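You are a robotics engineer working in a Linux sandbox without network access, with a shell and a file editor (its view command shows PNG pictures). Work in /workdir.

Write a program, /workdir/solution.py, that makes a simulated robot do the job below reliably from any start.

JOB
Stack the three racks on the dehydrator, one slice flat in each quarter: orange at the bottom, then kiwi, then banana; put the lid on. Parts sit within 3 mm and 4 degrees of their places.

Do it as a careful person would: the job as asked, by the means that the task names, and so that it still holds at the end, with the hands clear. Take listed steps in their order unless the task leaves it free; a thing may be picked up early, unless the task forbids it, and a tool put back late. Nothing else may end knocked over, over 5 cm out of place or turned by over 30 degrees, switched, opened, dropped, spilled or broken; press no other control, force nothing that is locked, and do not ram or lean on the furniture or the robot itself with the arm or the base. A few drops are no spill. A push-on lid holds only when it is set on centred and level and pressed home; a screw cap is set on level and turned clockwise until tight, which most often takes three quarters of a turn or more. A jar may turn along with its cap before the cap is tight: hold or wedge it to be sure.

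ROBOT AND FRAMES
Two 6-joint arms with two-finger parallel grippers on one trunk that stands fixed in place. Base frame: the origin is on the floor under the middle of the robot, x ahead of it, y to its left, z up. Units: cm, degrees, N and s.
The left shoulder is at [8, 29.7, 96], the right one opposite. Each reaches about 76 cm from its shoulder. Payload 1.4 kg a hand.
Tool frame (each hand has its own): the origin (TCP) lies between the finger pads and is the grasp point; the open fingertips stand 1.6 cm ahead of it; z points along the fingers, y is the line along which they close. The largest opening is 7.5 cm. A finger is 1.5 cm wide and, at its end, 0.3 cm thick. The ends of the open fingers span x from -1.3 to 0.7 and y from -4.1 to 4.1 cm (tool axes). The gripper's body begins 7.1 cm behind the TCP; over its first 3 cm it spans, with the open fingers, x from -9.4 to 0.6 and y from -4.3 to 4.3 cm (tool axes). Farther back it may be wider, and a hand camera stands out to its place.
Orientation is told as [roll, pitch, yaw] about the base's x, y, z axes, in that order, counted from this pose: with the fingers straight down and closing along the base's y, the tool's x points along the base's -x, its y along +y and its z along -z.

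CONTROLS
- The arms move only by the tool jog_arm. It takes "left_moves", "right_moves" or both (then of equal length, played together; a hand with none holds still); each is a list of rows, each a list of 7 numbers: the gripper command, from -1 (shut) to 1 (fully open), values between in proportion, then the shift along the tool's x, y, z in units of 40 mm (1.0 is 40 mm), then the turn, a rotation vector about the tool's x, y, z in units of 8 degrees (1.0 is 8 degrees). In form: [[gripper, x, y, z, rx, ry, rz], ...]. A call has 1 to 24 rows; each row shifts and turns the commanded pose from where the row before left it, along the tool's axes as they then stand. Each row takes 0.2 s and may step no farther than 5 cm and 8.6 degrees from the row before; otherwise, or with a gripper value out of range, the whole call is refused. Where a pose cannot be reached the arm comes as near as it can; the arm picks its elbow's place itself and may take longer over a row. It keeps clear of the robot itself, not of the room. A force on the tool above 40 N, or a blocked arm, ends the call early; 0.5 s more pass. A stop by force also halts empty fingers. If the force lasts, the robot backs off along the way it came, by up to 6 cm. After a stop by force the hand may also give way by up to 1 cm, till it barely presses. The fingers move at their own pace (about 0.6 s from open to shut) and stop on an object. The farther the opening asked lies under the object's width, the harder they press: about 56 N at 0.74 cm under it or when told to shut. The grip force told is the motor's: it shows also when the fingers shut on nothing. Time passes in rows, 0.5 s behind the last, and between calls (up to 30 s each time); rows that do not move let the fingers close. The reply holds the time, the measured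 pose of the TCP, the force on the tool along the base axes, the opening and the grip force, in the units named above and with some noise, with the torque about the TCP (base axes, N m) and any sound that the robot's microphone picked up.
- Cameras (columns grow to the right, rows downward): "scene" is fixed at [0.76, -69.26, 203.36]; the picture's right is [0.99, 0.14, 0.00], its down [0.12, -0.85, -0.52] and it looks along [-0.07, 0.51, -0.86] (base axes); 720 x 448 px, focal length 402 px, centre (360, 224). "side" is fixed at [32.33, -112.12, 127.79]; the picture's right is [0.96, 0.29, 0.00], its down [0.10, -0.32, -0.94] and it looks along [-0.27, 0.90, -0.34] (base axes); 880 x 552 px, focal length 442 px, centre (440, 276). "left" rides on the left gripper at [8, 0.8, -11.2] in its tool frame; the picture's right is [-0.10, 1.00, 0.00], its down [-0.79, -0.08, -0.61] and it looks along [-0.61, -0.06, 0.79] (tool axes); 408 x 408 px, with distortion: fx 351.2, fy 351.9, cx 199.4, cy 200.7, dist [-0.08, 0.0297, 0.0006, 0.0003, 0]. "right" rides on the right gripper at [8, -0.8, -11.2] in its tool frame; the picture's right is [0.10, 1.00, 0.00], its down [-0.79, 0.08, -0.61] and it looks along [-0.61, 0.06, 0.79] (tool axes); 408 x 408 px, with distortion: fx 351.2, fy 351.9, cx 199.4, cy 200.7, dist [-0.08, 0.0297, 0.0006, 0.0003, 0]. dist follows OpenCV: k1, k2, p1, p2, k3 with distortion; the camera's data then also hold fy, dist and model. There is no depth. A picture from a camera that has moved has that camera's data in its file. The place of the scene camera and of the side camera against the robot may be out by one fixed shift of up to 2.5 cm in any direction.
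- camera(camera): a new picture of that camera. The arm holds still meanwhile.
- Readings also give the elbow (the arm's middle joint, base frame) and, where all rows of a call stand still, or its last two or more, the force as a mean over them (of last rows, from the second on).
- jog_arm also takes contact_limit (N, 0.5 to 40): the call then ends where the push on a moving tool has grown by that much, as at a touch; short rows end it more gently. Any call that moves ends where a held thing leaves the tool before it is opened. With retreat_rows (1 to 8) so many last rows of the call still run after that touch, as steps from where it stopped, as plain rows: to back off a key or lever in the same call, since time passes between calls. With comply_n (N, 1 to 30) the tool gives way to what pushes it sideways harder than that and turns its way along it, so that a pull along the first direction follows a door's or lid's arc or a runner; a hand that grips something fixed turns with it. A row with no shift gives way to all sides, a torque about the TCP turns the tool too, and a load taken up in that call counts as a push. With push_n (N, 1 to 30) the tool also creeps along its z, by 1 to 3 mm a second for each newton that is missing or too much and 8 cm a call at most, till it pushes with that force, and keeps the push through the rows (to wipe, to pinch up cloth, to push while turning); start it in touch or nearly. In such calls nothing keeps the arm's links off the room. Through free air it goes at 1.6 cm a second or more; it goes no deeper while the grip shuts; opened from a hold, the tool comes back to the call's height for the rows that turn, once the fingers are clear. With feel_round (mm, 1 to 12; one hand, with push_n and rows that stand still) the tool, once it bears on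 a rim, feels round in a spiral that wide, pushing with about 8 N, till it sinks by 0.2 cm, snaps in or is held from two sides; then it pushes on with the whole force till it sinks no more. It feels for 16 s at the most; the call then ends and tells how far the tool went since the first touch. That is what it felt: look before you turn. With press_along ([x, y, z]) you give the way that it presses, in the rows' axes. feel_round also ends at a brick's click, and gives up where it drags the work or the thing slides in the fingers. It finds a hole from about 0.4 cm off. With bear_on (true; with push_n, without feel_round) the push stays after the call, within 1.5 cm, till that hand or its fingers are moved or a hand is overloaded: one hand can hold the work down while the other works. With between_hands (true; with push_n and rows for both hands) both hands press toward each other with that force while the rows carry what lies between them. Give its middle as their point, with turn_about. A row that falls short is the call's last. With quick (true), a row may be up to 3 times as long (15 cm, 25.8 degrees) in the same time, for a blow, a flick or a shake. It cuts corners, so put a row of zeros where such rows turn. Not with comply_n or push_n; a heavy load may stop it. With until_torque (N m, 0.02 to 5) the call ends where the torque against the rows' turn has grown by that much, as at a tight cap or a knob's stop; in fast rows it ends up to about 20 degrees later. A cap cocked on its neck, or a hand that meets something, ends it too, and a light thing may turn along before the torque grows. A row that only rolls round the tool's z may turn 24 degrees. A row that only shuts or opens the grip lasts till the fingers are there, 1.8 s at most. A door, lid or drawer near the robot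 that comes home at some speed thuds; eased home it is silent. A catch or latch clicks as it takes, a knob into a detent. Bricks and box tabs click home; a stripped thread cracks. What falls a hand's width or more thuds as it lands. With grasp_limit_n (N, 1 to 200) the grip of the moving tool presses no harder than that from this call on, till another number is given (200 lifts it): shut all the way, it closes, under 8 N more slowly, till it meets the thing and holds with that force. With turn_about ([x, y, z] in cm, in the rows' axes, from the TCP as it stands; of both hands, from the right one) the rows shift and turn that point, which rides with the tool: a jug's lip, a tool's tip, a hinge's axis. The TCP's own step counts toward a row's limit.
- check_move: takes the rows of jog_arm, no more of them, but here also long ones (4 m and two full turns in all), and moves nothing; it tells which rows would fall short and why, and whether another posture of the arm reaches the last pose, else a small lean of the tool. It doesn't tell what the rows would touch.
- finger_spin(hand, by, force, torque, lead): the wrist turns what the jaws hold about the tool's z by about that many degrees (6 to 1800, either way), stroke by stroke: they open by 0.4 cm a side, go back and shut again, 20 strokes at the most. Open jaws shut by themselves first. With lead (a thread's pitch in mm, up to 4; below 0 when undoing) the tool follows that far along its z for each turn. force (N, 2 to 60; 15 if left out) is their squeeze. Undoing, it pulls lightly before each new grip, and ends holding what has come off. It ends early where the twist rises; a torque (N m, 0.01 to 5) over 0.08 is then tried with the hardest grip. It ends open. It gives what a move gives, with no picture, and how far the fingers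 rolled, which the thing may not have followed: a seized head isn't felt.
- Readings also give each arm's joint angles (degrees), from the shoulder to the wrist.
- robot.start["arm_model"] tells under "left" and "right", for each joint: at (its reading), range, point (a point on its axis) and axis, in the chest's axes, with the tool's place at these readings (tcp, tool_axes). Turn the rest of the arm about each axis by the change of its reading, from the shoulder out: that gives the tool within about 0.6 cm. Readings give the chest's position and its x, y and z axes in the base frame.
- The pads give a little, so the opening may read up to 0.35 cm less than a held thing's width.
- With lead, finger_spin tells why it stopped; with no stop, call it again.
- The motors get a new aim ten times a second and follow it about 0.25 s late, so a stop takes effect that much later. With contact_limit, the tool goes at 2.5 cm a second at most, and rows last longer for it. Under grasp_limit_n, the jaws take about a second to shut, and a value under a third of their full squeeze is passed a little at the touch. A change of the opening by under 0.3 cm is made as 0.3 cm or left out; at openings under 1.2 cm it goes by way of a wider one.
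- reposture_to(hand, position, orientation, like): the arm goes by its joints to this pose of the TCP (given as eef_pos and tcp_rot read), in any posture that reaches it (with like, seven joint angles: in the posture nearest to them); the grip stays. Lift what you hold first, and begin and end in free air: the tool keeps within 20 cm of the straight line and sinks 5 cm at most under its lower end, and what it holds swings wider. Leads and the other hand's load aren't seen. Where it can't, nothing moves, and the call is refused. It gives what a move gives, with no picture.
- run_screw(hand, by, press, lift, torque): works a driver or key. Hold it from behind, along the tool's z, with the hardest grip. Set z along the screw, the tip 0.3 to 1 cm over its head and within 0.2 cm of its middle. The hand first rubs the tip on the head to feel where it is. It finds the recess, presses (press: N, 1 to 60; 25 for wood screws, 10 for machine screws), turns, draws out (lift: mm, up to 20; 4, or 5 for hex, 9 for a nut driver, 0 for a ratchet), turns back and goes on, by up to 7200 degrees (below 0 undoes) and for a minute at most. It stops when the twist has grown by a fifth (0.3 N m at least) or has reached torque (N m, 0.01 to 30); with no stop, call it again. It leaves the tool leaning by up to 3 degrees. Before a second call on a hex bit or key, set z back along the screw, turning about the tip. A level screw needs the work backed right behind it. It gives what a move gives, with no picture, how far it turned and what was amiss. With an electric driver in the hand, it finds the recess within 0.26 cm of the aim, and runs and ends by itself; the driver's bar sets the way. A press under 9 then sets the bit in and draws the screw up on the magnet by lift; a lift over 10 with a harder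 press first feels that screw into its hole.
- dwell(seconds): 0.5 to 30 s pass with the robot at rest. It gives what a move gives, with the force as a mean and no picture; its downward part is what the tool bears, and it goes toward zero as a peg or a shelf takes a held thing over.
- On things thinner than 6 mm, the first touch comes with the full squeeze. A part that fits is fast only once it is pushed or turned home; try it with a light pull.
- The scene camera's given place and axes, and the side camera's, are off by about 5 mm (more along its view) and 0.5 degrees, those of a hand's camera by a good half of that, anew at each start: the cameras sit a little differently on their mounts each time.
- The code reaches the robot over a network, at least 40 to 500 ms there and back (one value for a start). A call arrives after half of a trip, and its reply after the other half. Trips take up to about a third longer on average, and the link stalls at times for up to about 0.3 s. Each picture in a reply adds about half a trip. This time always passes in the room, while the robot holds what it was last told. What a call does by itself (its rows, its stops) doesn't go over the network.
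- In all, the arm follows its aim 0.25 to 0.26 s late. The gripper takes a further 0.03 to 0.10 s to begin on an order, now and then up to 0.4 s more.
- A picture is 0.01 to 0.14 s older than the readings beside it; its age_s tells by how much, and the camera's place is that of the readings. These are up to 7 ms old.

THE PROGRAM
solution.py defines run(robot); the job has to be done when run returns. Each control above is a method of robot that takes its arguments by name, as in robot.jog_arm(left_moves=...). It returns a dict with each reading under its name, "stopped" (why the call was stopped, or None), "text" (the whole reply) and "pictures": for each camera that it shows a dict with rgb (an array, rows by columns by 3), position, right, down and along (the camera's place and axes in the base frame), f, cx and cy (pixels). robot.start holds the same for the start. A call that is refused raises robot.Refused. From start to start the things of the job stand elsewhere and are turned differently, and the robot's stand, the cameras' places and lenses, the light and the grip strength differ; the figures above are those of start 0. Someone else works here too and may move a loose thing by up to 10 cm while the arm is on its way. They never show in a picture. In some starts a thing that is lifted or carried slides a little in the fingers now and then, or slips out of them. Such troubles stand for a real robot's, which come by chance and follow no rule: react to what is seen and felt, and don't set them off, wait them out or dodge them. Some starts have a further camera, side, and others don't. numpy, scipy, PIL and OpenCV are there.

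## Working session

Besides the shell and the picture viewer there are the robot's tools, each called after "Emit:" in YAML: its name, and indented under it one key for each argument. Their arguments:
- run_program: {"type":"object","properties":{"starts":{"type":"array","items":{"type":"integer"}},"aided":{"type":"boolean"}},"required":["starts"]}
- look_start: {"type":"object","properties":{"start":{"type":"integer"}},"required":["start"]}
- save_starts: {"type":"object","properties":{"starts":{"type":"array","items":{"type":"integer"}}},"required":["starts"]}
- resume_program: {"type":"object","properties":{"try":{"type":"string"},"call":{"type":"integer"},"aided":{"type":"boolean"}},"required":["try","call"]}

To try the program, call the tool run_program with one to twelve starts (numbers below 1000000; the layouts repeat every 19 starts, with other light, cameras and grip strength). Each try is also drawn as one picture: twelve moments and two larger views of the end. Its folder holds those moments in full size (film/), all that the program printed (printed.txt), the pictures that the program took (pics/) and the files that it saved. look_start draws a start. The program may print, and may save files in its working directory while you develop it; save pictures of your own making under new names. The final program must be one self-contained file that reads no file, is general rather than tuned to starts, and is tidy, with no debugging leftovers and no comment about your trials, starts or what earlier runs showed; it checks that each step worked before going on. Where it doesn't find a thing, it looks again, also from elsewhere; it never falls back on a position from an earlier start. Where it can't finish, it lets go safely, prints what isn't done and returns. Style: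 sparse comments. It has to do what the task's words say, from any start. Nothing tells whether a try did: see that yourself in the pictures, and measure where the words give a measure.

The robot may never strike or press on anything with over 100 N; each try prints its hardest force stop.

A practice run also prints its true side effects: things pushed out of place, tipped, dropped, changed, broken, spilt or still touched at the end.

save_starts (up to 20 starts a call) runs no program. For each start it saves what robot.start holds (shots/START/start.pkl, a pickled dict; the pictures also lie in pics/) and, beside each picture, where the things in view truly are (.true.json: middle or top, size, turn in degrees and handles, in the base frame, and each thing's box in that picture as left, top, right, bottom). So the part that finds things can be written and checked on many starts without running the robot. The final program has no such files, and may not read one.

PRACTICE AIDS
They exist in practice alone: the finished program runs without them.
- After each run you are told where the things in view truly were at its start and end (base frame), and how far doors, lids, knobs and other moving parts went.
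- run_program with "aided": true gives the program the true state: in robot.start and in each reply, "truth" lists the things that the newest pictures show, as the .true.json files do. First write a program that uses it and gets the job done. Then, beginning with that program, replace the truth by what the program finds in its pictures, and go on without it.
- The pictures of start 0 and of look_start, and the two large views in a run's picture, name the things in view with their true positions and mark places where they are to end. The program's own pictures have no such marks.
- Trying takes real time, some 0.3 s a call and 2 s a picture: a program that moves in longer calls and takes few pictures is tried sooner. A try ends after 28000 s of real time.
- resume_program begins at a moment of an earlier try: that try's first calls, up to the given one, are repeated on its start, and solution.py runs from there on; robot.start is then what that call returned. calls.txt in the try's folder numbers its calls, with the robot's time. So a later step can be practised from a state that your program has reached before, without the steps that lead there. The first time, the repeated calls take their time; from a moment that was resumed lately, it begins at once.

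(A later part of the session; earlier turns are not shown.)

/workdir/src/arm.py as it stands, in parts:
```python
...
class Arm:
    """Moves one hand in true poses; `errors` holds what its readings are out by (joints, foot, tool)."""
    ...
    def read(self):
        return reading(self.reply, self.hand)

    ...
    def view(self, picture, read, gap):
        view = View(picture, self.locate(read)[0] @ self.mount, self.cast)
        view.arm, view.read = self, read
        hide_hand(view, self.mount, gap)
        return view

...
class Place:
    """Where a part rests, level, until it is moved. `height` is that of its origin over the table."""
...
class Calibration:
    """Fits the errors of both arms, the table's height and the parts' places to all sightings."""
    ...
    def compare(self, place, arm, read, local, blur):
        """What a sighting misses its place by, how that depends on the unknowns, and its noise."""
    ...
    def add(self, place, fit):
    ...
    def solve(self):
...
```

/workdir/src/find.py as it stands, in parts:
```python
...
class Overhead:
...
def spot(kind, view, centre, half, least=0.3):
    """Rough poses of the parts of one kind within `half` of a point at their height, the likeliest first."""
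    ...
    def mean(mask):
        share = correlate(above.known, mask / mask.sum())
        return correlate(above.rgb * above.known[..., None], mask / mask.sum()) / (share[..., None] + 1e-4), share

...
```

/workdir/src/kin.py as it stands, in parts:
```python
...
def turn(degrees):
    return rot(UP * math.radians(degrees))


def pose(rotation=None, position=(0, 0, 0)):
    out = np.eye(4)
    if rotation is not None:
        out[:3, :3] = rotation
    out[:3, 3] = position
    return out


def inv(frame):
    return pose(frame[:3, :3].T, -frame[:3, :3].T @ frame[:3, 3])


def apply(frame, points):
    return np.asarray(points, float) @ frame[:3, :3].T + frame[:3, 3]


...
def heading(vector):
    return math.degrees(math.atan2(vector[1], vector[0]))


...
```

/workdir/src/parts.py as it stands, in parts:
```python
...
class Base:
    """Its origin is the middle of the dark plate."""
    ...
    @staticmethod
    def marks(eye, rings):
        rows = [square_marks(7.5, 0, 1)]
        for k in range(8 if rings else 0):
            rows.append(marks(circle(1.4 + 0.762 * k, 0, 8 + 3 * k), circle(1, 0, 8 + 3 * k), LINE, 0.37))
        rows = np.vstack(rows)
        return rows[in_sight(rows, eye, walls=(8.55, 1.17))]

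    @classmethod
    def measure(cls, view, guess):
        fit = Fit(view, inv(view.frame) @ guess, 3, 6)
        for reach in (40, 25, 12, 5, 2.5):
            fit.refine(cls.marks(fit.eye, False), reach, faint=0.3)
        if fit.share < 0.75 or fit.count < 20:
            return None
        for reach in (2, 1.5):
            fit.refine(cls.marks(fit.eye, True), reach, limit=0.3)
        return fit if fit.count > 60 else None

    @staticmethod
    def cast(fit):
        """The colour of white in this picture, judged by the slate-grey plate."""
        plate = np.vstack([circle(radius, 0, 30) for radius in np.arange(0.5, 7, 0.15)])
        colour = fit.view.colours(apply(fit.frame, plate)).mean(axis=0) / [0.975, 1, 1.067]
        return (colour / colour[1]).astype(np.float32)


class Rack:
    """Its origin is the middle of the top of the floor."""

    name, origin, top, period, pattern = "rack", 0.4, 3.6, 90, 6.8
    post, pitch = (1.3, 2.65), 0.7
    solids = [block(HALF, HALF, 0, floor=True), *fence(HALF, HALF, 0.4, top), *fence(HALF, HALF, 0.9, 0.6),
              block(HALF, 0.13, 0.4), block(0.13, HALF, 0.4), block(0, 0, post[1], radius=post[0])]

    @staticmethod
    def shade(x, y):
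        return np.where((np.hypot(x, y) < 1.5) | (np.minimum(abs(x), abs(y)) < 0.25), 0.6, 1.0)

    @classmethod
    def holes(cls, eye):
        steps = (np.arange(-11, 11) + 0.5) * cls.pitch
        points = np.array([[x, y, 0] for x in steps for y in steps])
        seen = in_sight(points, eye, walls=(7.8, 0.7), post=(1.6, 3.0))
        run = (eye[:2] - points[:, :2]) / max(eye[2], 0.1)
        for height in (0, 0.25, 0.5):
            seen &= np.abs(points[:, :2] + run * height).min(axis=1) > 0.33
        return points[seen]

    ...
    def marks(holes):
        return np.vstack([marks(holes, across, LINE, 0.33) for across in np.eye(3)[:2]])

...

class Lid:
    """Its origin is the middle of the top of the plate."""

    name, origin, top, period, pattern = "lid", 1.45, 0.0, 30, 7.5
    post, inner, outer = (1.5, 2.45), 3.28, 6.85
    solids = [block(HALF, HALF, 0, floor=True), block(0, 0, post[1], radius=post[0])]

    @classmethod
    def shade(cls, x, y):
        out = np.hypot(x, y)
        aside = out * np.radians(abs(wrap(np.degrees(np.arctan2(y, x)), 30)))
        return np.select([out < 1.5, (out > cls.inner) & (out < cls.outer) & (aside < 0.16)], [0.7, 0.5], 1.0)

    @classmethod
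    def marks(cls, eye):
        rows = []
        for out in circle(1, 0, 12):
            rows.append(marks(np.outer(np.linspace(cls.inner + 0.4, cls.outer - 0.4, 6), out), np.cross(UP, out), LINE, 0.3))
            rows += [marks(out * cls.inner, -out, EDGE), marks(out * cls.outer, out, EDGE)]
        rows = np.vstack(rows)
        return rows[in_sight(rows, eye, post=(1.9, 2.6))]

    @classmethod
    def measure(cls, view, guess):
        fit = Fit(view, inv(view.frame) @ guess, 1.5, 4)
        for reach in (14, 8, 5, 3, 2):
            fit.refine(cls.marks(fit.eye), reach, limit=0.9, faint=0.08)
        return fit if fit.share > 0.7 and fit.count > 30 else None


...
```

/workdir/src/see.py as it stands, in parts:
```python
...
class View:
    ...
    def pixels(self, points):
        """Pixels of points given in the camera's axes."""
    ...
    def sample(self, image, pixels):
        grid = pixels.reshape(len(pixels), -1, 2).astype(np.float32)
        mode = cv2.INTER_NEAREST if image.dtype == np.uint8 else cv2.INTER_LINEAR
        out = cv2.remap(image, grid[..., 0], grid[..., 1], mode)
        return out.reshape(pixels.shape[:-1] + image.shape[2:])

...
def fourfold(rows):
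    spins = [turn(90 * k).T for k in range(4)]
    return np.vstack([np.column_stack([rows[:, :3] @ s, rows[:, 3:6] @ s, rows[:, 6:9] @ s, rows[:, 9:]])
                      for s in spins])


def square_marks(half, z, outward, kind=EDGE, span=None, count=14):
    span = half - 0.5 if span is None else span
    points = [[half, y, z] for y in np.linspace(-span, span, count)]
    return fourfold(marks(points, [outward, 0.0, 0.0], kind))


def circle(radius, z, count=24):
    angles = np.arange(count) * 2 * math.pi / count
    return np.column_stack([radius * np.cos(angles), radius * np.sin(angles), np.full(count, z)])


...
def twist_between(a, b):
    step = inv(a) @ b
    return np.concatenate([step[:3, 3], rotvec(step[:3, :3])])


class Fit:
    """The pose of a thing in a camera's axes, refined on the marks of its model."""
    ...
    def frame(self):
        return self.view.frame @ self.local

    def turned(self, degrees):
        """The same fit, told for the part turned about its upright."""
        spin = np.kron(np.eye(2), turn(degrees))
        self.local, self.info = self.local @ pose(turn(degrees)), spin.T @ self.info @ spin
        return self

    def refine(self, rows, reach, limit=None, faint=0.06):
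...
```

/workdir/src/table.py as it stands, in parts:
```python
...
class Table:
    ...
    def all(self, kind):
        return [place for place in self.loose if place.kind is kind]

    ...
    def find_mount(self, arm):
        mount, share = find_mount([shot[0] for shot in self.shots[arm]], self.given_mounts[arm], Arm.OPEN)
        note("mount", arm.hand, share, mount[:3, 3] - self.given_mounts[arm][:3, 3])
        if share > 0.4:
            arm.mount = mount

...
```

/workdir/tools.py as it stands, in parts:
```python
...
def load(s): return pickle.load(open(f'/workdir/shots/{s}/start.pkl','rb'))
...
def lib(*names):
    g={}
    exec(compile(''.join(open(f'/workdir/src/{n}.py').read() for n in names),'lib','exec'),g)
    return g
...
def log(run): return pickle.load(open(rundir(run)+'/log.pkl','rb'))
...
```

View /workdir/v/g.png

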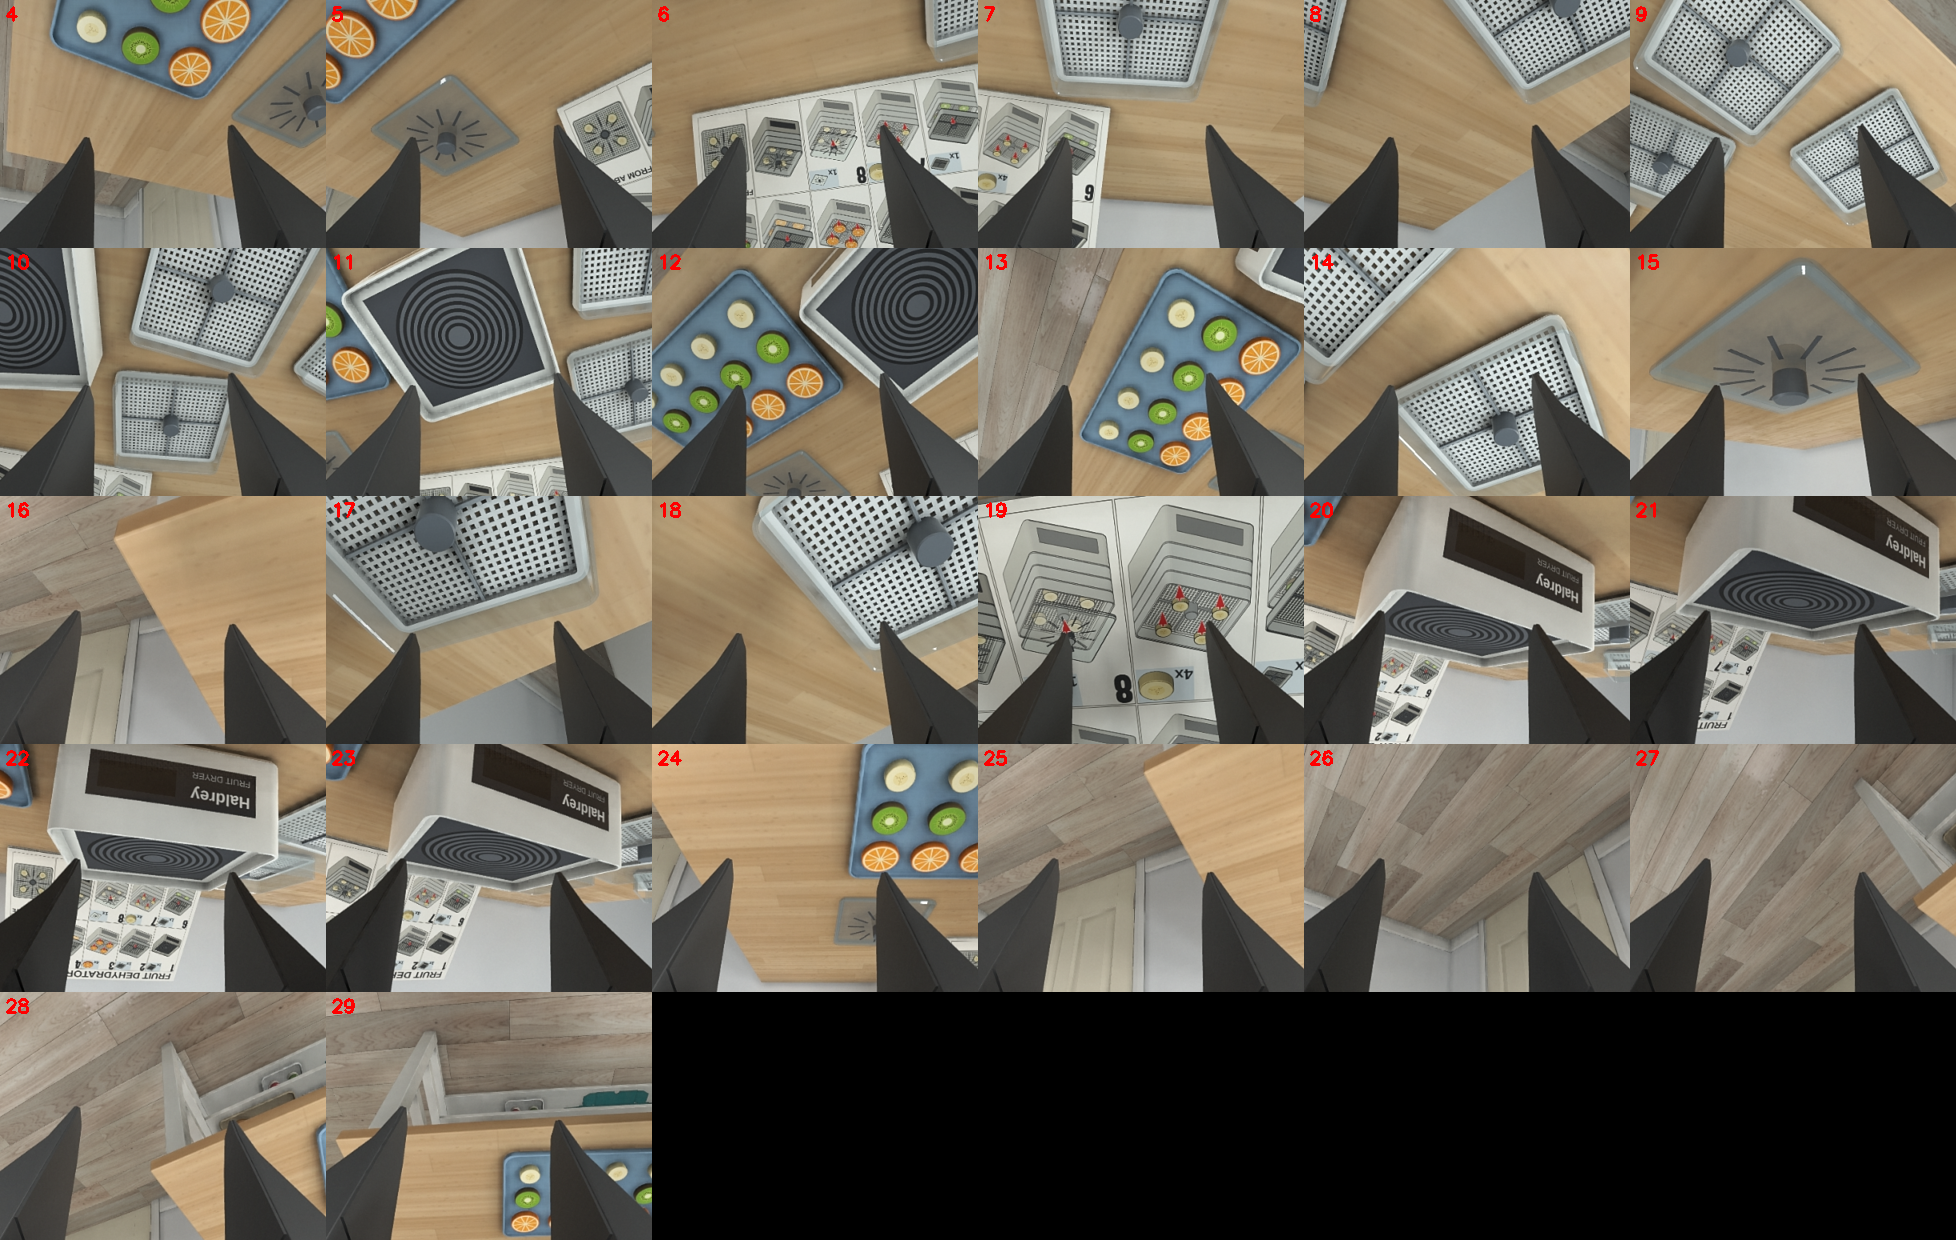

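```bash
cd /workdir && python - <<'E'
s=open('src/parts.py').read()
a=s.index('    @classmethod\n    def likeness'); b=s.index('class Lid:')
s=s[:a]+'''    @classmethod
    def lock(cls, view, local):
        """Moves a pose on to the lattice of holes where that shows best; its origin then lies in that patch."""
        steps = np.arange(-56, 57) * cls.pitch / 4
        grid = np.stack(np.broadcast_arrays(steps[:, None], steps, 0.0), axis=-1)
        spots = view.pixels(apply(local, grid))
        logs, shown = np.log(view.sample(view.gray, spots) + 10), view.sample(view.free, spots).astype(np.float32)

        def smooth(image, spread):
            return cv2.GaussianBlur(image.astype(np.float32), (0, 0), spread, borderType=cv2.BORDER_CONSTANT)

        grain = np.clip(logs - smooth(logs * shown, 2) / (smooth(shown, 2) + 1e-3), -0.3, 0.3) * shown
        best = -1, local
        for yaw in range(-9, 10, 3):
            angles = np.moveaxis(grid @ turn(yaw), -1, 0)[:2] * 2 * math.pi / cls.pitch
            waves = np.array([smooth(grain * np.cos(a), 7) + 1j * smooth(grain * np.sin(a), 7) for a in angles])
            strength = abs(waves).min(axis=0)
            i, j = np.unravel_index(strength.argmax(), strength.shape)
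            if strength[i, j] > best[0]:
                crossing = np.angle(waves[:, i, j]) + 2 * math.pi * np.round(angles[:, i, j] / (2 * math.pi))
                best = strength[i, j], local @ pose(turn(yaw)) @ pose(None, [*crossing * cls.pitch / (2 * math.pi), 0])
        return best

    @classmethod
    def centred(cls, view, local):
        """Shifts a pose by whole holes to where the ribs, the hub and the frame show best."""
        shifts = np.array([[x, y, 0] for x in range(-11, 12) for y in range(-11, 12)]) * cls.pitch

        def contrast(dark, beside):
            spots = view.pixels(apply(local, shifts[:, None, None] + np.stack([dark, *beside])))
            shown, gray = view.sample(view.free, spots).all(axis=1), view.sample(view.gray, spots)
            return (np.clip((gray[:, 1:].mean(axis=1) - gray[:, 0]) / (gray.mean(axis=1) + 10), -0.3, 0.3) * shown).sum(axis=1)

        ribs = fourfold(marks([[k * cls.pitch, 0, 0.2] for k in range(3, 12)], [0.0, 1.0, 0.0]))
        score = contrast(ribs[:, :3], [ribs[:, :3] * [1, 1, 0] + side * cls.pitch * ribs[:, 3:6] for side in (-1, 1)])
        ring = circle(1, 0, 36)
        ring[:, 2] = np.where(ring @ inv(local)[:3, 3] < 0, cls.post[1], 0)
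        score += contrast(ring, [ring * [radius, radius, 1] for radius in (1.45, 1.6, 1.75, 1.9)])
        edge = square_marks(8.1, 0.6, 1, span=7, count=41)
        score += contrast(edge[:, :3] - edge[:, 3:6] / 4, [edge[:, :3] + edge[:, 3:6] / 4]) / 4
        return score.max(), local @ pose(None, shifts[score.argmax()])

    @classmethod
    def measure(cls, view, guess):
        strength, local = cls.lock(view, inv(view.frame) @ guess)
        if strength < 0.008:
            return None
        fit = Fit(view, local, 1, 4)
        for radius in (1.8, 2.6, 3.6, 5, 7):
            fit.refine(cls.marks(cls.lattice[np.linalg.norm(cls.lattice, axis=1) < radius]), 5, limit=0.3)
        likeness, local = cls.centred(view, fit.local)
        fit = Fit(view, local, 1, 4)
        for reach in (4, 3, 2):
            fit.refine(cls.marks(cls.holes(fit.eye)), reach, limit=0.3)
        fit.lead = strength, likeness
        return fit if likeness > 8 and fit.share > 0.6 and fit.count > 60 else None


'''+s[b:]
s=s.replace('''        steps = (np.arange(-11, 11) + 0.5) * cls.pitch
        points = np.array([[x, y, 0] for x in steps for y in steps])
''','''        points = cls.lattice
''')
s=s.replace('''    post, pitch = (1.3, 2.65), 0.7
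''','''    post, pitch = (1.3, 2.65), 0.7
    lattice = np.array([[x + 0.5, y + 0.5, 0] for x in range(-11, 11) for y in range(-11, 11)]) * pitch
''')
open('src/parts.py','w').write(s)
E
cat > b4.py <<'E'
from tools import *
import time
def note(*a): pass
G=lib('kin','see','models','parts','find','arm','room','table'); G['note']=note; globals().update(G)
LOGS=pickle.load(open('runs/005_start14/log.pkl','rb')); P=[l for l in LOGS if l['what']=='pic']
class R: start=LOGS[0]['reply']
arms={h:Arm(R,h) for h in ('left','right')}
for h,a in arms.items():
    ps=[l['reply']['pictures'][h] for l in P[:99] if l['cam']==h]; a.mount,q=find_mount(ps[-30:][::5],a.mount,7.5)
def mkview(l):
    a=arms[l['cam']]; a.reply=l['last']; return a.view(l['reply']['pictures'][l['cam']],a.read,a.gap)
cal=Calibration(list(arms.values()),74.0)
base=Place(Base,pose(turn(1),(55,11.9,81.33))); racks=[Place(Rack,pose(turn(a),(x,y,74.4))) for a,x,y in ((-8,50.8,35),(-9,56.1,54.7),(-9,74.9,34.9))]
lid=Place(Lid,pose(turn(-2),(74,-23,75.45)))
def calib():
    for i in list(range(0,24,3))+list(range(69,83,2)):
        f=Base.measure(mkview(P[i]),base.frame)
        if f: cal.add(base,f)
if __name__=='__main__':
  calib(); rng=np.random.default_rng(0)
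  for idx,pl in ((range(24,42),racks[0]),(range(42,60),racks[1]),(range(60,67),racks[2])):
    out=[]
    for i in idx:
        t=time.time(); f=pl.kind.measure(mkview(P[i]),pl.frame@pose(turn(rng.uniform(-7,7)),[*rng.uniform(-4,4,2),rng.uniform(-.5,.5)])); t=time.time()-t
        if f is None: out.append('--'); continue
        m=twist_between(pl.frame,f.frame); out.append('%.2f/%.3f/%.0f(%.0f %.0f)'%(f.share,*f.lead,*(m[:2]*10)))
        if pl not in cal.places: cal.add(pl,f)
    print(pl.kind.name,' '.join(out),'t',round(t,2))
E
python b4.py
cat > b14.py <<'E'
from b4 import *
calib(); import copy
F=[]
for i in range(83,99):
    v=mkview(P[i]); c=spot(Lid,v,lid.centre+[0,0,cal.table-74],5)
    f=Lid.measure(v,c[0][1]) if c else None
    if f: F.append(f.turned(-30*round((heading(f.frame[:3,0])+2)/30)))
print(len(F),np.array([f.share for f in F]))
for sc in (.94,.96,.97,.98,1.0,1.02):
    line=[]
    for h in (1.1,1.45,1.8):
        c2=Calibration(cal.arms,cal.table); pl=Place(Lid,F[0].frame,h); b=Place(Base,base.frame); c2.places=[b,pl]; c2.sightings=[(b,*s[1:]) for s in cal.sightings]
        for f in F:
            l=f.local.copy(); l[:3,3]*=sc; c2.sightings.append((pl,f.view.arm,f.view.read,l,np.linalg.inv(f.info+f.prior)))
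        c2.solve(); c2.solve(); cost=sum(((a.errors/Arm.SPREAD)**2).sum() for a in c2.arms)
        for s in c2.sightings: m,_,n=c2.compare(*s); cost+=25*np.log1p(m@np.linalg.solve(n,m)/25)
        line.append(round(cost))
    print(sc,line)
E
python b14.py
```

```text
rack 0.98/0.089/27(-9 -0) 1.00/0.088/27(1 1) 1.00/0.087/27(-1 2) 0.97/0.087/27(-0 1) 0.99/0.096/28(0 0) 0.99/0.097/28(-0 2) 0.98/0.097/26(-0 3) 0.97/0.090/25(0 2) 0.96/0.093/26(-0 3) 0.98/0.090/26(1 1) 1.00/0.095/28(1 2) 1.00/0.089/28(0 3) 1.00/0.089/25(-1 1) 0.99/0.090/28(1 2) 1.00/0.091/27(0 1) 1.00/0.084/27(-1 4) 0.99/0.085/27(-0 4) 0.99/0.085/27(-1 4) t 0.17
rack 0.95/0.095/24(-8 -1) 0.99/0.092/26(-0 3) 0.99/0.073/26(0 1) 0.97/0.100/25(2 1) 0.98/0.065/24(-1 1) 0.99/0.059/24(-1 1) 0.91/0.086/24(-1 3) 0.94/0.094/24(-0 1) 0.93/0.084/22(-1 3) 1.00/0.089/28(1 0) 1.00/0.084/24(0 1) 1.00/0.081/24(1 0) 1.00/0.084/25(-1 1) 0.97/0.090/24(0 2) 1.00/0.083/25(-1 2) 0.89/0.095/24(1 0) 0.92/0.089/24(-1 2) 0.91/0.091/25(-0 1) t 0.17
rack 1.00/0.068/22(-9 0) 1.00/0.074/23(-0 -0) 1.00/0.077/24(0 -1) 1.00/0.062/21(0 -3) 0.99/0.079/26(0 -1) 0.98/0.079/26(-1 0) 1.00/0.065/22(0 -2) t 0.21
16 [1. 1. 1. 1. 1. 1. 1. 1. 1. 1. 1. 1. 1. 1. 1. 1.]
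0.94 [189, 153, 145]
0.96 [137, 117, 129]
0.97 [122, 112, 134]
0.98 [116, 116, 147]
1.0 [129, 148, 195]
1.02 [174, 209, 264]
```

```bash
cd /workdir && ls && wc -l src/*.py && cat build.sh && cat src/kin.py
```

```text
__pycache__
a1.py
a10.py
a11.py
a12.py
a13.py
a14.py
a2.py
a3.py
a4.py
a5.py
a6.py
a7.py
a8.py
a9.py
b1.py
b10.py
b11.py
b12.py
b13.py
b14.py
b2.py
b3.py
b4.py
b5.py
b6.py
b7.py
b8.py
b9.py
build.sh
cal14.pkl
pics
runs
shots
solution.py
src
start0
tools.py
v
  223 src/arm.py
   29 src/dbg.py
   26 src/exp1.py
   46 src/exp2.py
   54 src/exp3.py
   11 src/exp4.py
   47 src/exp_common.py
  103 src/find.py
   74 src/job0.py
  140 src/kin.py
   42 src/models.py
  219 src/parts.py
  120 src/room.py
  169 src/see.py
  252 src/table.py
 1555 total
#!/bin/bash
cd /workdir/src; cat $(for n in "$@"; do echo $n.py; done) > ../solution.py; python -m py_compile ../solution.py && wc -l ../solution.py
import copy
import functools
import itertools
import math

import cv2
import numpy as np
from scipy import ndimage, optimize
from scipy.spatial.transform import Rotation

UP = np.array([0.0, 0.0, 1.0])
FINGERS_DOWN = np.diag([-1.0, 1.0, -1.0])


# ---------------------------------------------------------------- geometry

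def rot(vector):
    return cv2.Rodrigues(np.asarray(vector, float).reshape(3, 1))[0]


def rotvec(matrix):
    return Rotation.from_matrix(matrix).as_rotvec()


def turn(degrees):
    return rot(UP * math.radians(degrees))


def pose(rotation=None, position=(0, 0, 0)):
    out = np.eye(4)
    if rotation is not None:
        out[:3, :3] = rotation
    out[:3, 3] = position
    return out


def inv(frame):
    return pose(frame[:3, :3].T, -frame[:3, :3].T @ frame[:3, 3])


def apply(frame, points):
    return np.asarray(points, float) @ frame[:3, :3].T + frame[:3, 3]


def shifted(frame, by):
    return pose(frame[:3, :3], frame[:3, 3] + np.asarray(by, float))


def wrap(angle, period=360.0):
    return (angle + period / 2) % period - period / 2


def heading(vector):
    return math.degrees(math.atan2(vector[1], vector[0]))


def tool_pose(position, yaw, lean):
    """Fingers leaning from straight down toward the heading `yaw`, closing level."""
    return pose(turn(yaw) @ rot([0, -math.radians(lean), 0]) @ FINGERS_DOWN, position)


def between(a, b, share):
    spin = rotvec(a[:3, :3].T @ b[:3, :3])
    return pose(a[:3, :3] @ rot(spin * share), a[:3, 3] + share * (b[:3, 3] - a[:3, 3]))


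def distance(a, b):
    """Centimetres and degrees between two poses."""
    angle = np.linalg.norm(rotvec(a[:3, :3].T @ b[:3, :3]))
    return float(np.linalg.norm(a[:3, 3] - b[:3, 3])), math.degrees(angle)


class Kinematics:
    """Closed-form model of one arm: a swivel, three parallel joints and a two-axis wrist."""

    JOINTS = [0, 1, 3, 4, 5, 6]

    def __init__(self, model, chest):
        def column(name):
            return np.array([model[name][j] for j in self.JOINTS], float)

        self.at, self.range = column("at"), column("range")
        self.points = apply(chest, column("point"))
        axes = column("axis") @ chest[:3, :3].T
        self.axes = axes / np.linalg.norm(axes, axis=1, keepdims=True)
        tool = Rotation.from_matrix(np.array(model["tool_axes"]).T).as_matrix()
        self.home = chest @ pose(tool, model["tcp"])
        self.foot = self.points[0]
        self.wrist = apply(inv(self.home), self._wrist_centre())
        self.shoulder_out = np.linalg.norm((self.points[1] - self.foot)[:2])
        self.upper, self.fore = np.linalg.norm(np.diff(self.points[1:4], axis=0), axis=1)
        self.link = np.linalg.norm(self._wrist_centre() - self.points[3])
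        self.signs = np.sign([self.axes[0][2], 1, 1, 1, 1, 1])
        self.zero = self._angles(self.home)[0]
        for j in range(1, 6):
            nudged = self._angles(self.forward(self.at + np.eye(6)[j]))[0]
            self.signs[j] = np.sign(wrap(nudged[j] - self.zero[j]))

    def _wrist_centre(self):
        return self.points[4] + self.axes[4] * ((self.points[5] - self.points[4]) @ self.axes[4])

    def frames(self, joints):
        out, frame = [], np.eye(4)
        for point, axis, angle in zip(self.points, self.axes, np.radians(joints - self.at)):
            spin = rot(axis * angle)
            frame = frame @ pose(spin, point - spin @ point)
            out.append(frame)
        return out

    def forward(self, joints):
        return self.frames(joints)[-1] @ self.home

    def _angles(self, tool):
        centre = apply(tool, self.wrist)
        swivel = heading(centre - self.foot)
        local = turn(-swivel) @ tool[:3, :3]
        along = local[:, 2]
        side = math.asin(np.clip(along[1], -1, 1))
        pitch = math.atan2(along[0], -along[2])
        radial = np.array([math.cos(pitch), 0, math.sin(pitch)])
        roll = math.atan2(radial @ local[:, 1], -radial @ local[:, 0])
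        out = np.linalg.norm((centre - self.foot)[:2]) - self.shoulder_out - self.link * math.sin(pitch)
        up = centre[2] - self.points[1][2] + self.link * math.cos(pitch)
        span = math.hypot(out, up)
        cosine = (span ** 2 - self.upper ** 2 - self.fore ** 2) / (2 * self.upper * self.fore)
        bend = math.acos(np.clip(cosine, -1, 1))
        lift = math.atan2(up, out) + math.atan2(self.fore * math.sin(bend), self.upper + self.fore * math.cos(bend))
        angles = [swivel, *np.degrees([lift, bend, pitch - lift + bend, side, roll])]
        return np.array(angles), self.upper + self.fore - span

    def inverse(self, tool):
        """Joint readings for a pose, and the centimetres of reach left over."""
        angles, slack = self._angles(tool)
        return self.at + self.signs * wrap(angles - self.zero), slack

    def margin(self, tool):
        """How far a pose lies inside the workspace, in centimetres or fifths of degrees."""
        joints, slack = self.inverse(tool)
        room = np.minimum(joints - self.range[:, 0], self.range[:, 1] - joints).min()
        return min(slack, room / 5)
```

```bash
cd /workdir && cat src/see.py src/models.py
```

```text
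# ---------------------------------------------------------------- pictures

EDGE, LINE, BORDER = 0, 1, 2


class View:
    """A picture with its lens, the camera's pose in the room and the pixels that show the room."""

    def __init__(self, picture, frame, cast=1):
        self.rgb = np.asarray(picture["rgb"], np.float32) / cast
        self.gray = self.rgb.mean(axis=2)
        self.focal = np.array([picture["f"], picture.get("fy", picture["f"])], float)
        self.centre = np.array([picture["cx"], picture["cy"]], float)
        self.dist = np.array(picture.get("dist", np.zeros(5)), float)
        self.frame = frame
        self.free = np.zeros(self.gray.shape, np.uint8)
        self.free[2:-2, 2:-2] = 1

    def pixels(self, points):
        """Pixels of points given in the camera's axes."""
        flat = np.clip(points[..., :2] / np.maximum(points[..., 2:], 0.1), -3, 3)
        x, y = flat[..., 0], flat[..., 1]
        k1, k2, p1, p2, k3 = self.dist
        r2 = x * x + y * y
        gain = 1 + r2 * (k1 + r2 * (k2 + r2 * k3))
        bent = np.stack([x * gain + 2 * p1 * x * y + p2 * (r2 + 2 * x * x),
                         y * gain + p1 * (r2 + 2 * y * y) + 2 * p2 * x * y], axis=-1)
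        return bent * self.focal + self.centre

    def sample(self, image, pixels):
        grid = pixels.reshape(len(pixels), -1, 2).astype(np.float32)
        mode = cv2.INTER_NEAREST if image.dtype == np.uint8 else cv2.INTER_LINEAR
        out = cv2.remap(image, grid[..., 0], grid[..., 1], mode)
        return out.reshape(pixels.shape[:-1] + image.shape[2:])

    def shows(self, points):
        return bool(self.sample(self.free, self.pixels(apply(inv(self.frame), points))[None]).all())

    def colours(self, points):
        """The colours of those points of the room that are in view."""
        spots = self.pixels(apply(inv(self.frame), points))[None]
        return self.sample(self.rgb, spots)[self.sample(self.free, spots) > 0]

    def hide(self, points, margin=3):
        """Masks the convex hull of points given in the camera's axes."""
        hull = cv2.convexHull(np.round(self.pixels(points)).astype(np.int32))
        self.free = self.free.copy()
        cv2.fillConvexPoly(self.free, hull, 0)
        cv2.polylines(self.free, [hull], True, 0, 2 * margin + 1)


def marks(points, across, kind=EDGE, width=0.0, along=None):
    """Rows of point, direction across (to the brighter side), direction along, kind and width."""
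    points = np.atleast_2d(points)
    across = np.broadcast_to(across, points.shape)
    along = np.cross(UP, across) if along is None else np.broadcast_to(along, points.shape)
    return np.column_stack([points, across, along, np.full(len(points), kind), np.full(len(points), width)])


def fourfold(rows):
    spins = [turn(90 * k).T for k in range(4)]
    return np.vstack([np.column_stack([rows[:, :3] @ s, rows[:, 3:6] @ s, rows[:, 6:9] @ s, rows[:, 9:]])
                      for s in spins])


def square_marks(half, z, outward, kind=EDGE, span=None, count=14):
    span = half - 0.5 if span is None else span
    points = [[half, y, z] for y in np.linspace(-span, span, count)]
    return fourfold(marks(points, [outward, 0.0, 0.0], kind))


def circle(radius, z, count=24):
    angles = np.arange(count) * 2 * math.pi / count
    return np.column_stack([radius * np.cos(angles), radius * np.sin(angles), np.full(count, z)])


def trace(view, local, rows, reach, limit=None):
    """Searches across each mark. Gives the normals, the pixels found, their contrast and what was in view."""
    points = rows[:, :3]
    here = view.pixels(apply(local, points))
    along = view.pixels(apply(local, points + 0.1 * rows[:, 6:9])) - here
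    along /= np.linalg.norm(along, axis=1, keepdims=True) + 1e-9
    normal = along[:, ::-1] * [1, -1]
    scale = 10 * np.sum(normal * (view.pixels(apply(local, points + 0.1 * rows[:, 3:6])) - here), axis=1)
    normal *= np.where(scale < 0, -1, 1)[:, None]
    scale = np.abs(scale)
    kind = rows[:, 9]
    gap = np.where(kind == LINE, np.maximum(rows[:, 10] * scale, 1.5), 1.0)
    steps = np.arange(-reach - 0.5, reach + 0.6, 0.5)
    offsets = steps[None, :, None] + gap[:, None, None] * np.array([-1, 0, 1])
    spots = here[:, None, None] + offsets[..., None] * normal[:, None, None]
    shown = view.sample(view.free, spots).all(axis=2)
    before, middle, after = np.moveaxis(sum(view.sample(view.rgb, spots + t * along[:, None, None])
                                            for t in (-0.8, 0, 0.8)) / 3, 2, 0)
    step = (after - before).mean(axis=2)
    dip = (after + before - 2 * middle).mean(axis=2) / 2
    change = np.sqrt(((after - before) ** 2).mean(axis=2))
    level = (after + before).mean(axis=(1, 2)) / 2 + 15
    answer = np.choose(kind.astype(int)[:, None], [step, dip, change]) / level[:, None]
    peaks = np.zeros_like(shown)
    peaks[:, 1:-1] = (answer[:, 1:-1] >= answer[:, :-2]) & (answer[:, 1:-1] > answer[:, 2:])
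    if limit is not None:
        peaks &= np.abs(steps) <= np.maximum(limit * scale, 1)[:, None]
    merit = np.where(peaks & shown, answer * np.exp(-0.4 * (steps / reach) ** 2), 0)
    best = np.clip(merit.argmax(axis=1), 1, len(steps) - 2)
    left, top, right = (answer[np.arange(len(rows)), best + k] for k in (-1, 0, 1))
    offset = steps[best] + 0.25 * np.clip((right - left) / np.maximum(2 * top - left - right, 1e-6), -1, 1)
    contrast = np.where(merit.max(axis=1) > 0, top, 0)
    visible = shown[:, len(steps) // 2] & ((kind != LINE) | (rows[:, 10] * scale > 0.9))
    return normal, here + offset[:, None] * normal, contrast * visible, visible


def nudge(frame, twist):
    return frame @ pose(rot(twist[3:]), twist[:3])


def twist_between(a, b):
    step = inv(a) @ b
    return np.concatenate([step[:3, 3], rotvec(step[:3, :3])])


class Fit:
    """The pose of a thing in a camera's axes, refined on the marks of its model."""

    def __init__(self, view, local, slack_cm=2.0, slack_deg=4.0):
        self.view, self.local, self.guess = view, local, local
        self.prior = np.diag(np.concatenate([np.full(3, slack_cm), np.radians(slack_deg) * np.ones(3)]) ** -2.0)
        self.info = np.zeros((6, 6))
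        self.share, self.count = 0.0, 0

    @property
    def eye(self):
        return inv(self.local)[:3, 3]

    @property
    def frame(self):
        return self.view.frame @ self.local

    def turned(self, degrees):
        """The same fit, told for the part turned about its upright."""
        spin = np.kron(np.eye(2), turn(degrees))
        self.local, self.info = self.local @ pose(turn(degrees)), spin.T @ self.info @ spin
        return self

    def refine(self, rows, reach, limit=None, faint=0.06):
        if not len(rows):
            self.share, self.count = 0.0, 0
            return self
        normal, found, contrast, visible = trace(self.view, self.local, rows, reach, limit)
        keep = contrast > faint
        points, normal, found = rows[keep, :3], normal[keep], found[keep]
        trust = np.minimum(contrast[keep] / (2.5 * faint), 1.0)

        def misfit(local):
            return np.sum(normal * (self.view.pixels(apply(local, points)) - found), axis=1)

        for spread in np.geomspace(max(reach / 2, 0.6), max(reach / 6, 0.5), 5):
            error = misfit(self.local)
            slope = np.column_stack([(misfit(nudge(self.local, d)) - error) / 1e-4 for d in np.eye(6) * 1e-4])
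            weight = trust / (1 + (error / spread) ** 2) ** 2
            weight *= min(1.0, 60 / max(weight.sum(), 1)) / spread ** 2
            self.info = slope.T @ (slope * weight[:, None])
            pull = slope.T @ (weight * error) + self.prior @ twist_between(self.guess, self.local)
            self.local = nudge(self.local, -np.linalg.solve(self.info + self.prior, pull))
        self.count = int(np.sum(np.abs(misfit(self.local)) < 0.9))
        self.share = self.count / max(int(visible.sum()), 1)
        return self


# ---------------------------------------------------------------- the hand as its camera sees it

FINGER_BACK = np.array([[0.65, 0, 1.6], [-0.42, 0, 1.6], [-3.8, 0, -3.26]])
FINGER_FRONT = np.array([[0.65, 0.3, 1.6], [0.65, 0.74, -0.95], [0.65, 2.1, -4.1]])


def finger(points, gap, side):
    return (np.asarray(points, float) + [0, gap / 2, 0]) * [1, side, 1]


def finger_marks(gap):
    rows = []
    for side in (-1, 1):
        for outline, outward in ((FINGER_BACK, -side), (FINGER_FRONT, side)):
            corners = finger(outline, gap, side)
            for a, b in zip(corners, corners[1:]):
                rows.append(marks(np.linspace(a, b, 10)[1:-1], [0.0, outward, 0.0], EDGE, along=b - a))
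        rows.append(marks(finger([[0.65, y, 1.6] for y in (0.1, 0.15, 0.2)], gap, side), UP, EDGE, along=[0, 1, 0]))
    return np.vstack(rows)


def hide_hand(view, mount, gap, margin=3):
    to_camera = inv(mount)
    for side in (-1, 1):
        tip = [*FINGER_BACK, *FINGER_FRONT[:2]]
        root = [FINGER_BACK[2], [-6, 0, -6.3], *FINGER_FRONT[1:], [0.65, 3.1, -6.3]]
        for part in (tip, root):
            view.hide(apply(to_camera, finger(part, gap, side)), margin)
    view.hide(apply(to_camera, [[0.65, y, z] for y in (-8, 0, 8) for z in (-6.0, -9.0)]), margin)


def find_mount(pictures, mount, gap):
    """The camera's true place on the hand, from the outline of the fingers."""
    brightest = np.max([picture["rgb"] for picture in pictures], axis=0)
    view = View({**pictures[0], "rgb": brightest}, mount)
    view.rgb = np.minimum(view.rgb, 1.1 * np.percentile(view.gray[:140], 50))
    fit = Fit(view, inv(mount), 0.6, 0.3)
    for reach in (32, 20, 10, 5, 2.5):
        fit.refine(finger_marks(gap), reach)
    return inv(fit.local), fit.share
```

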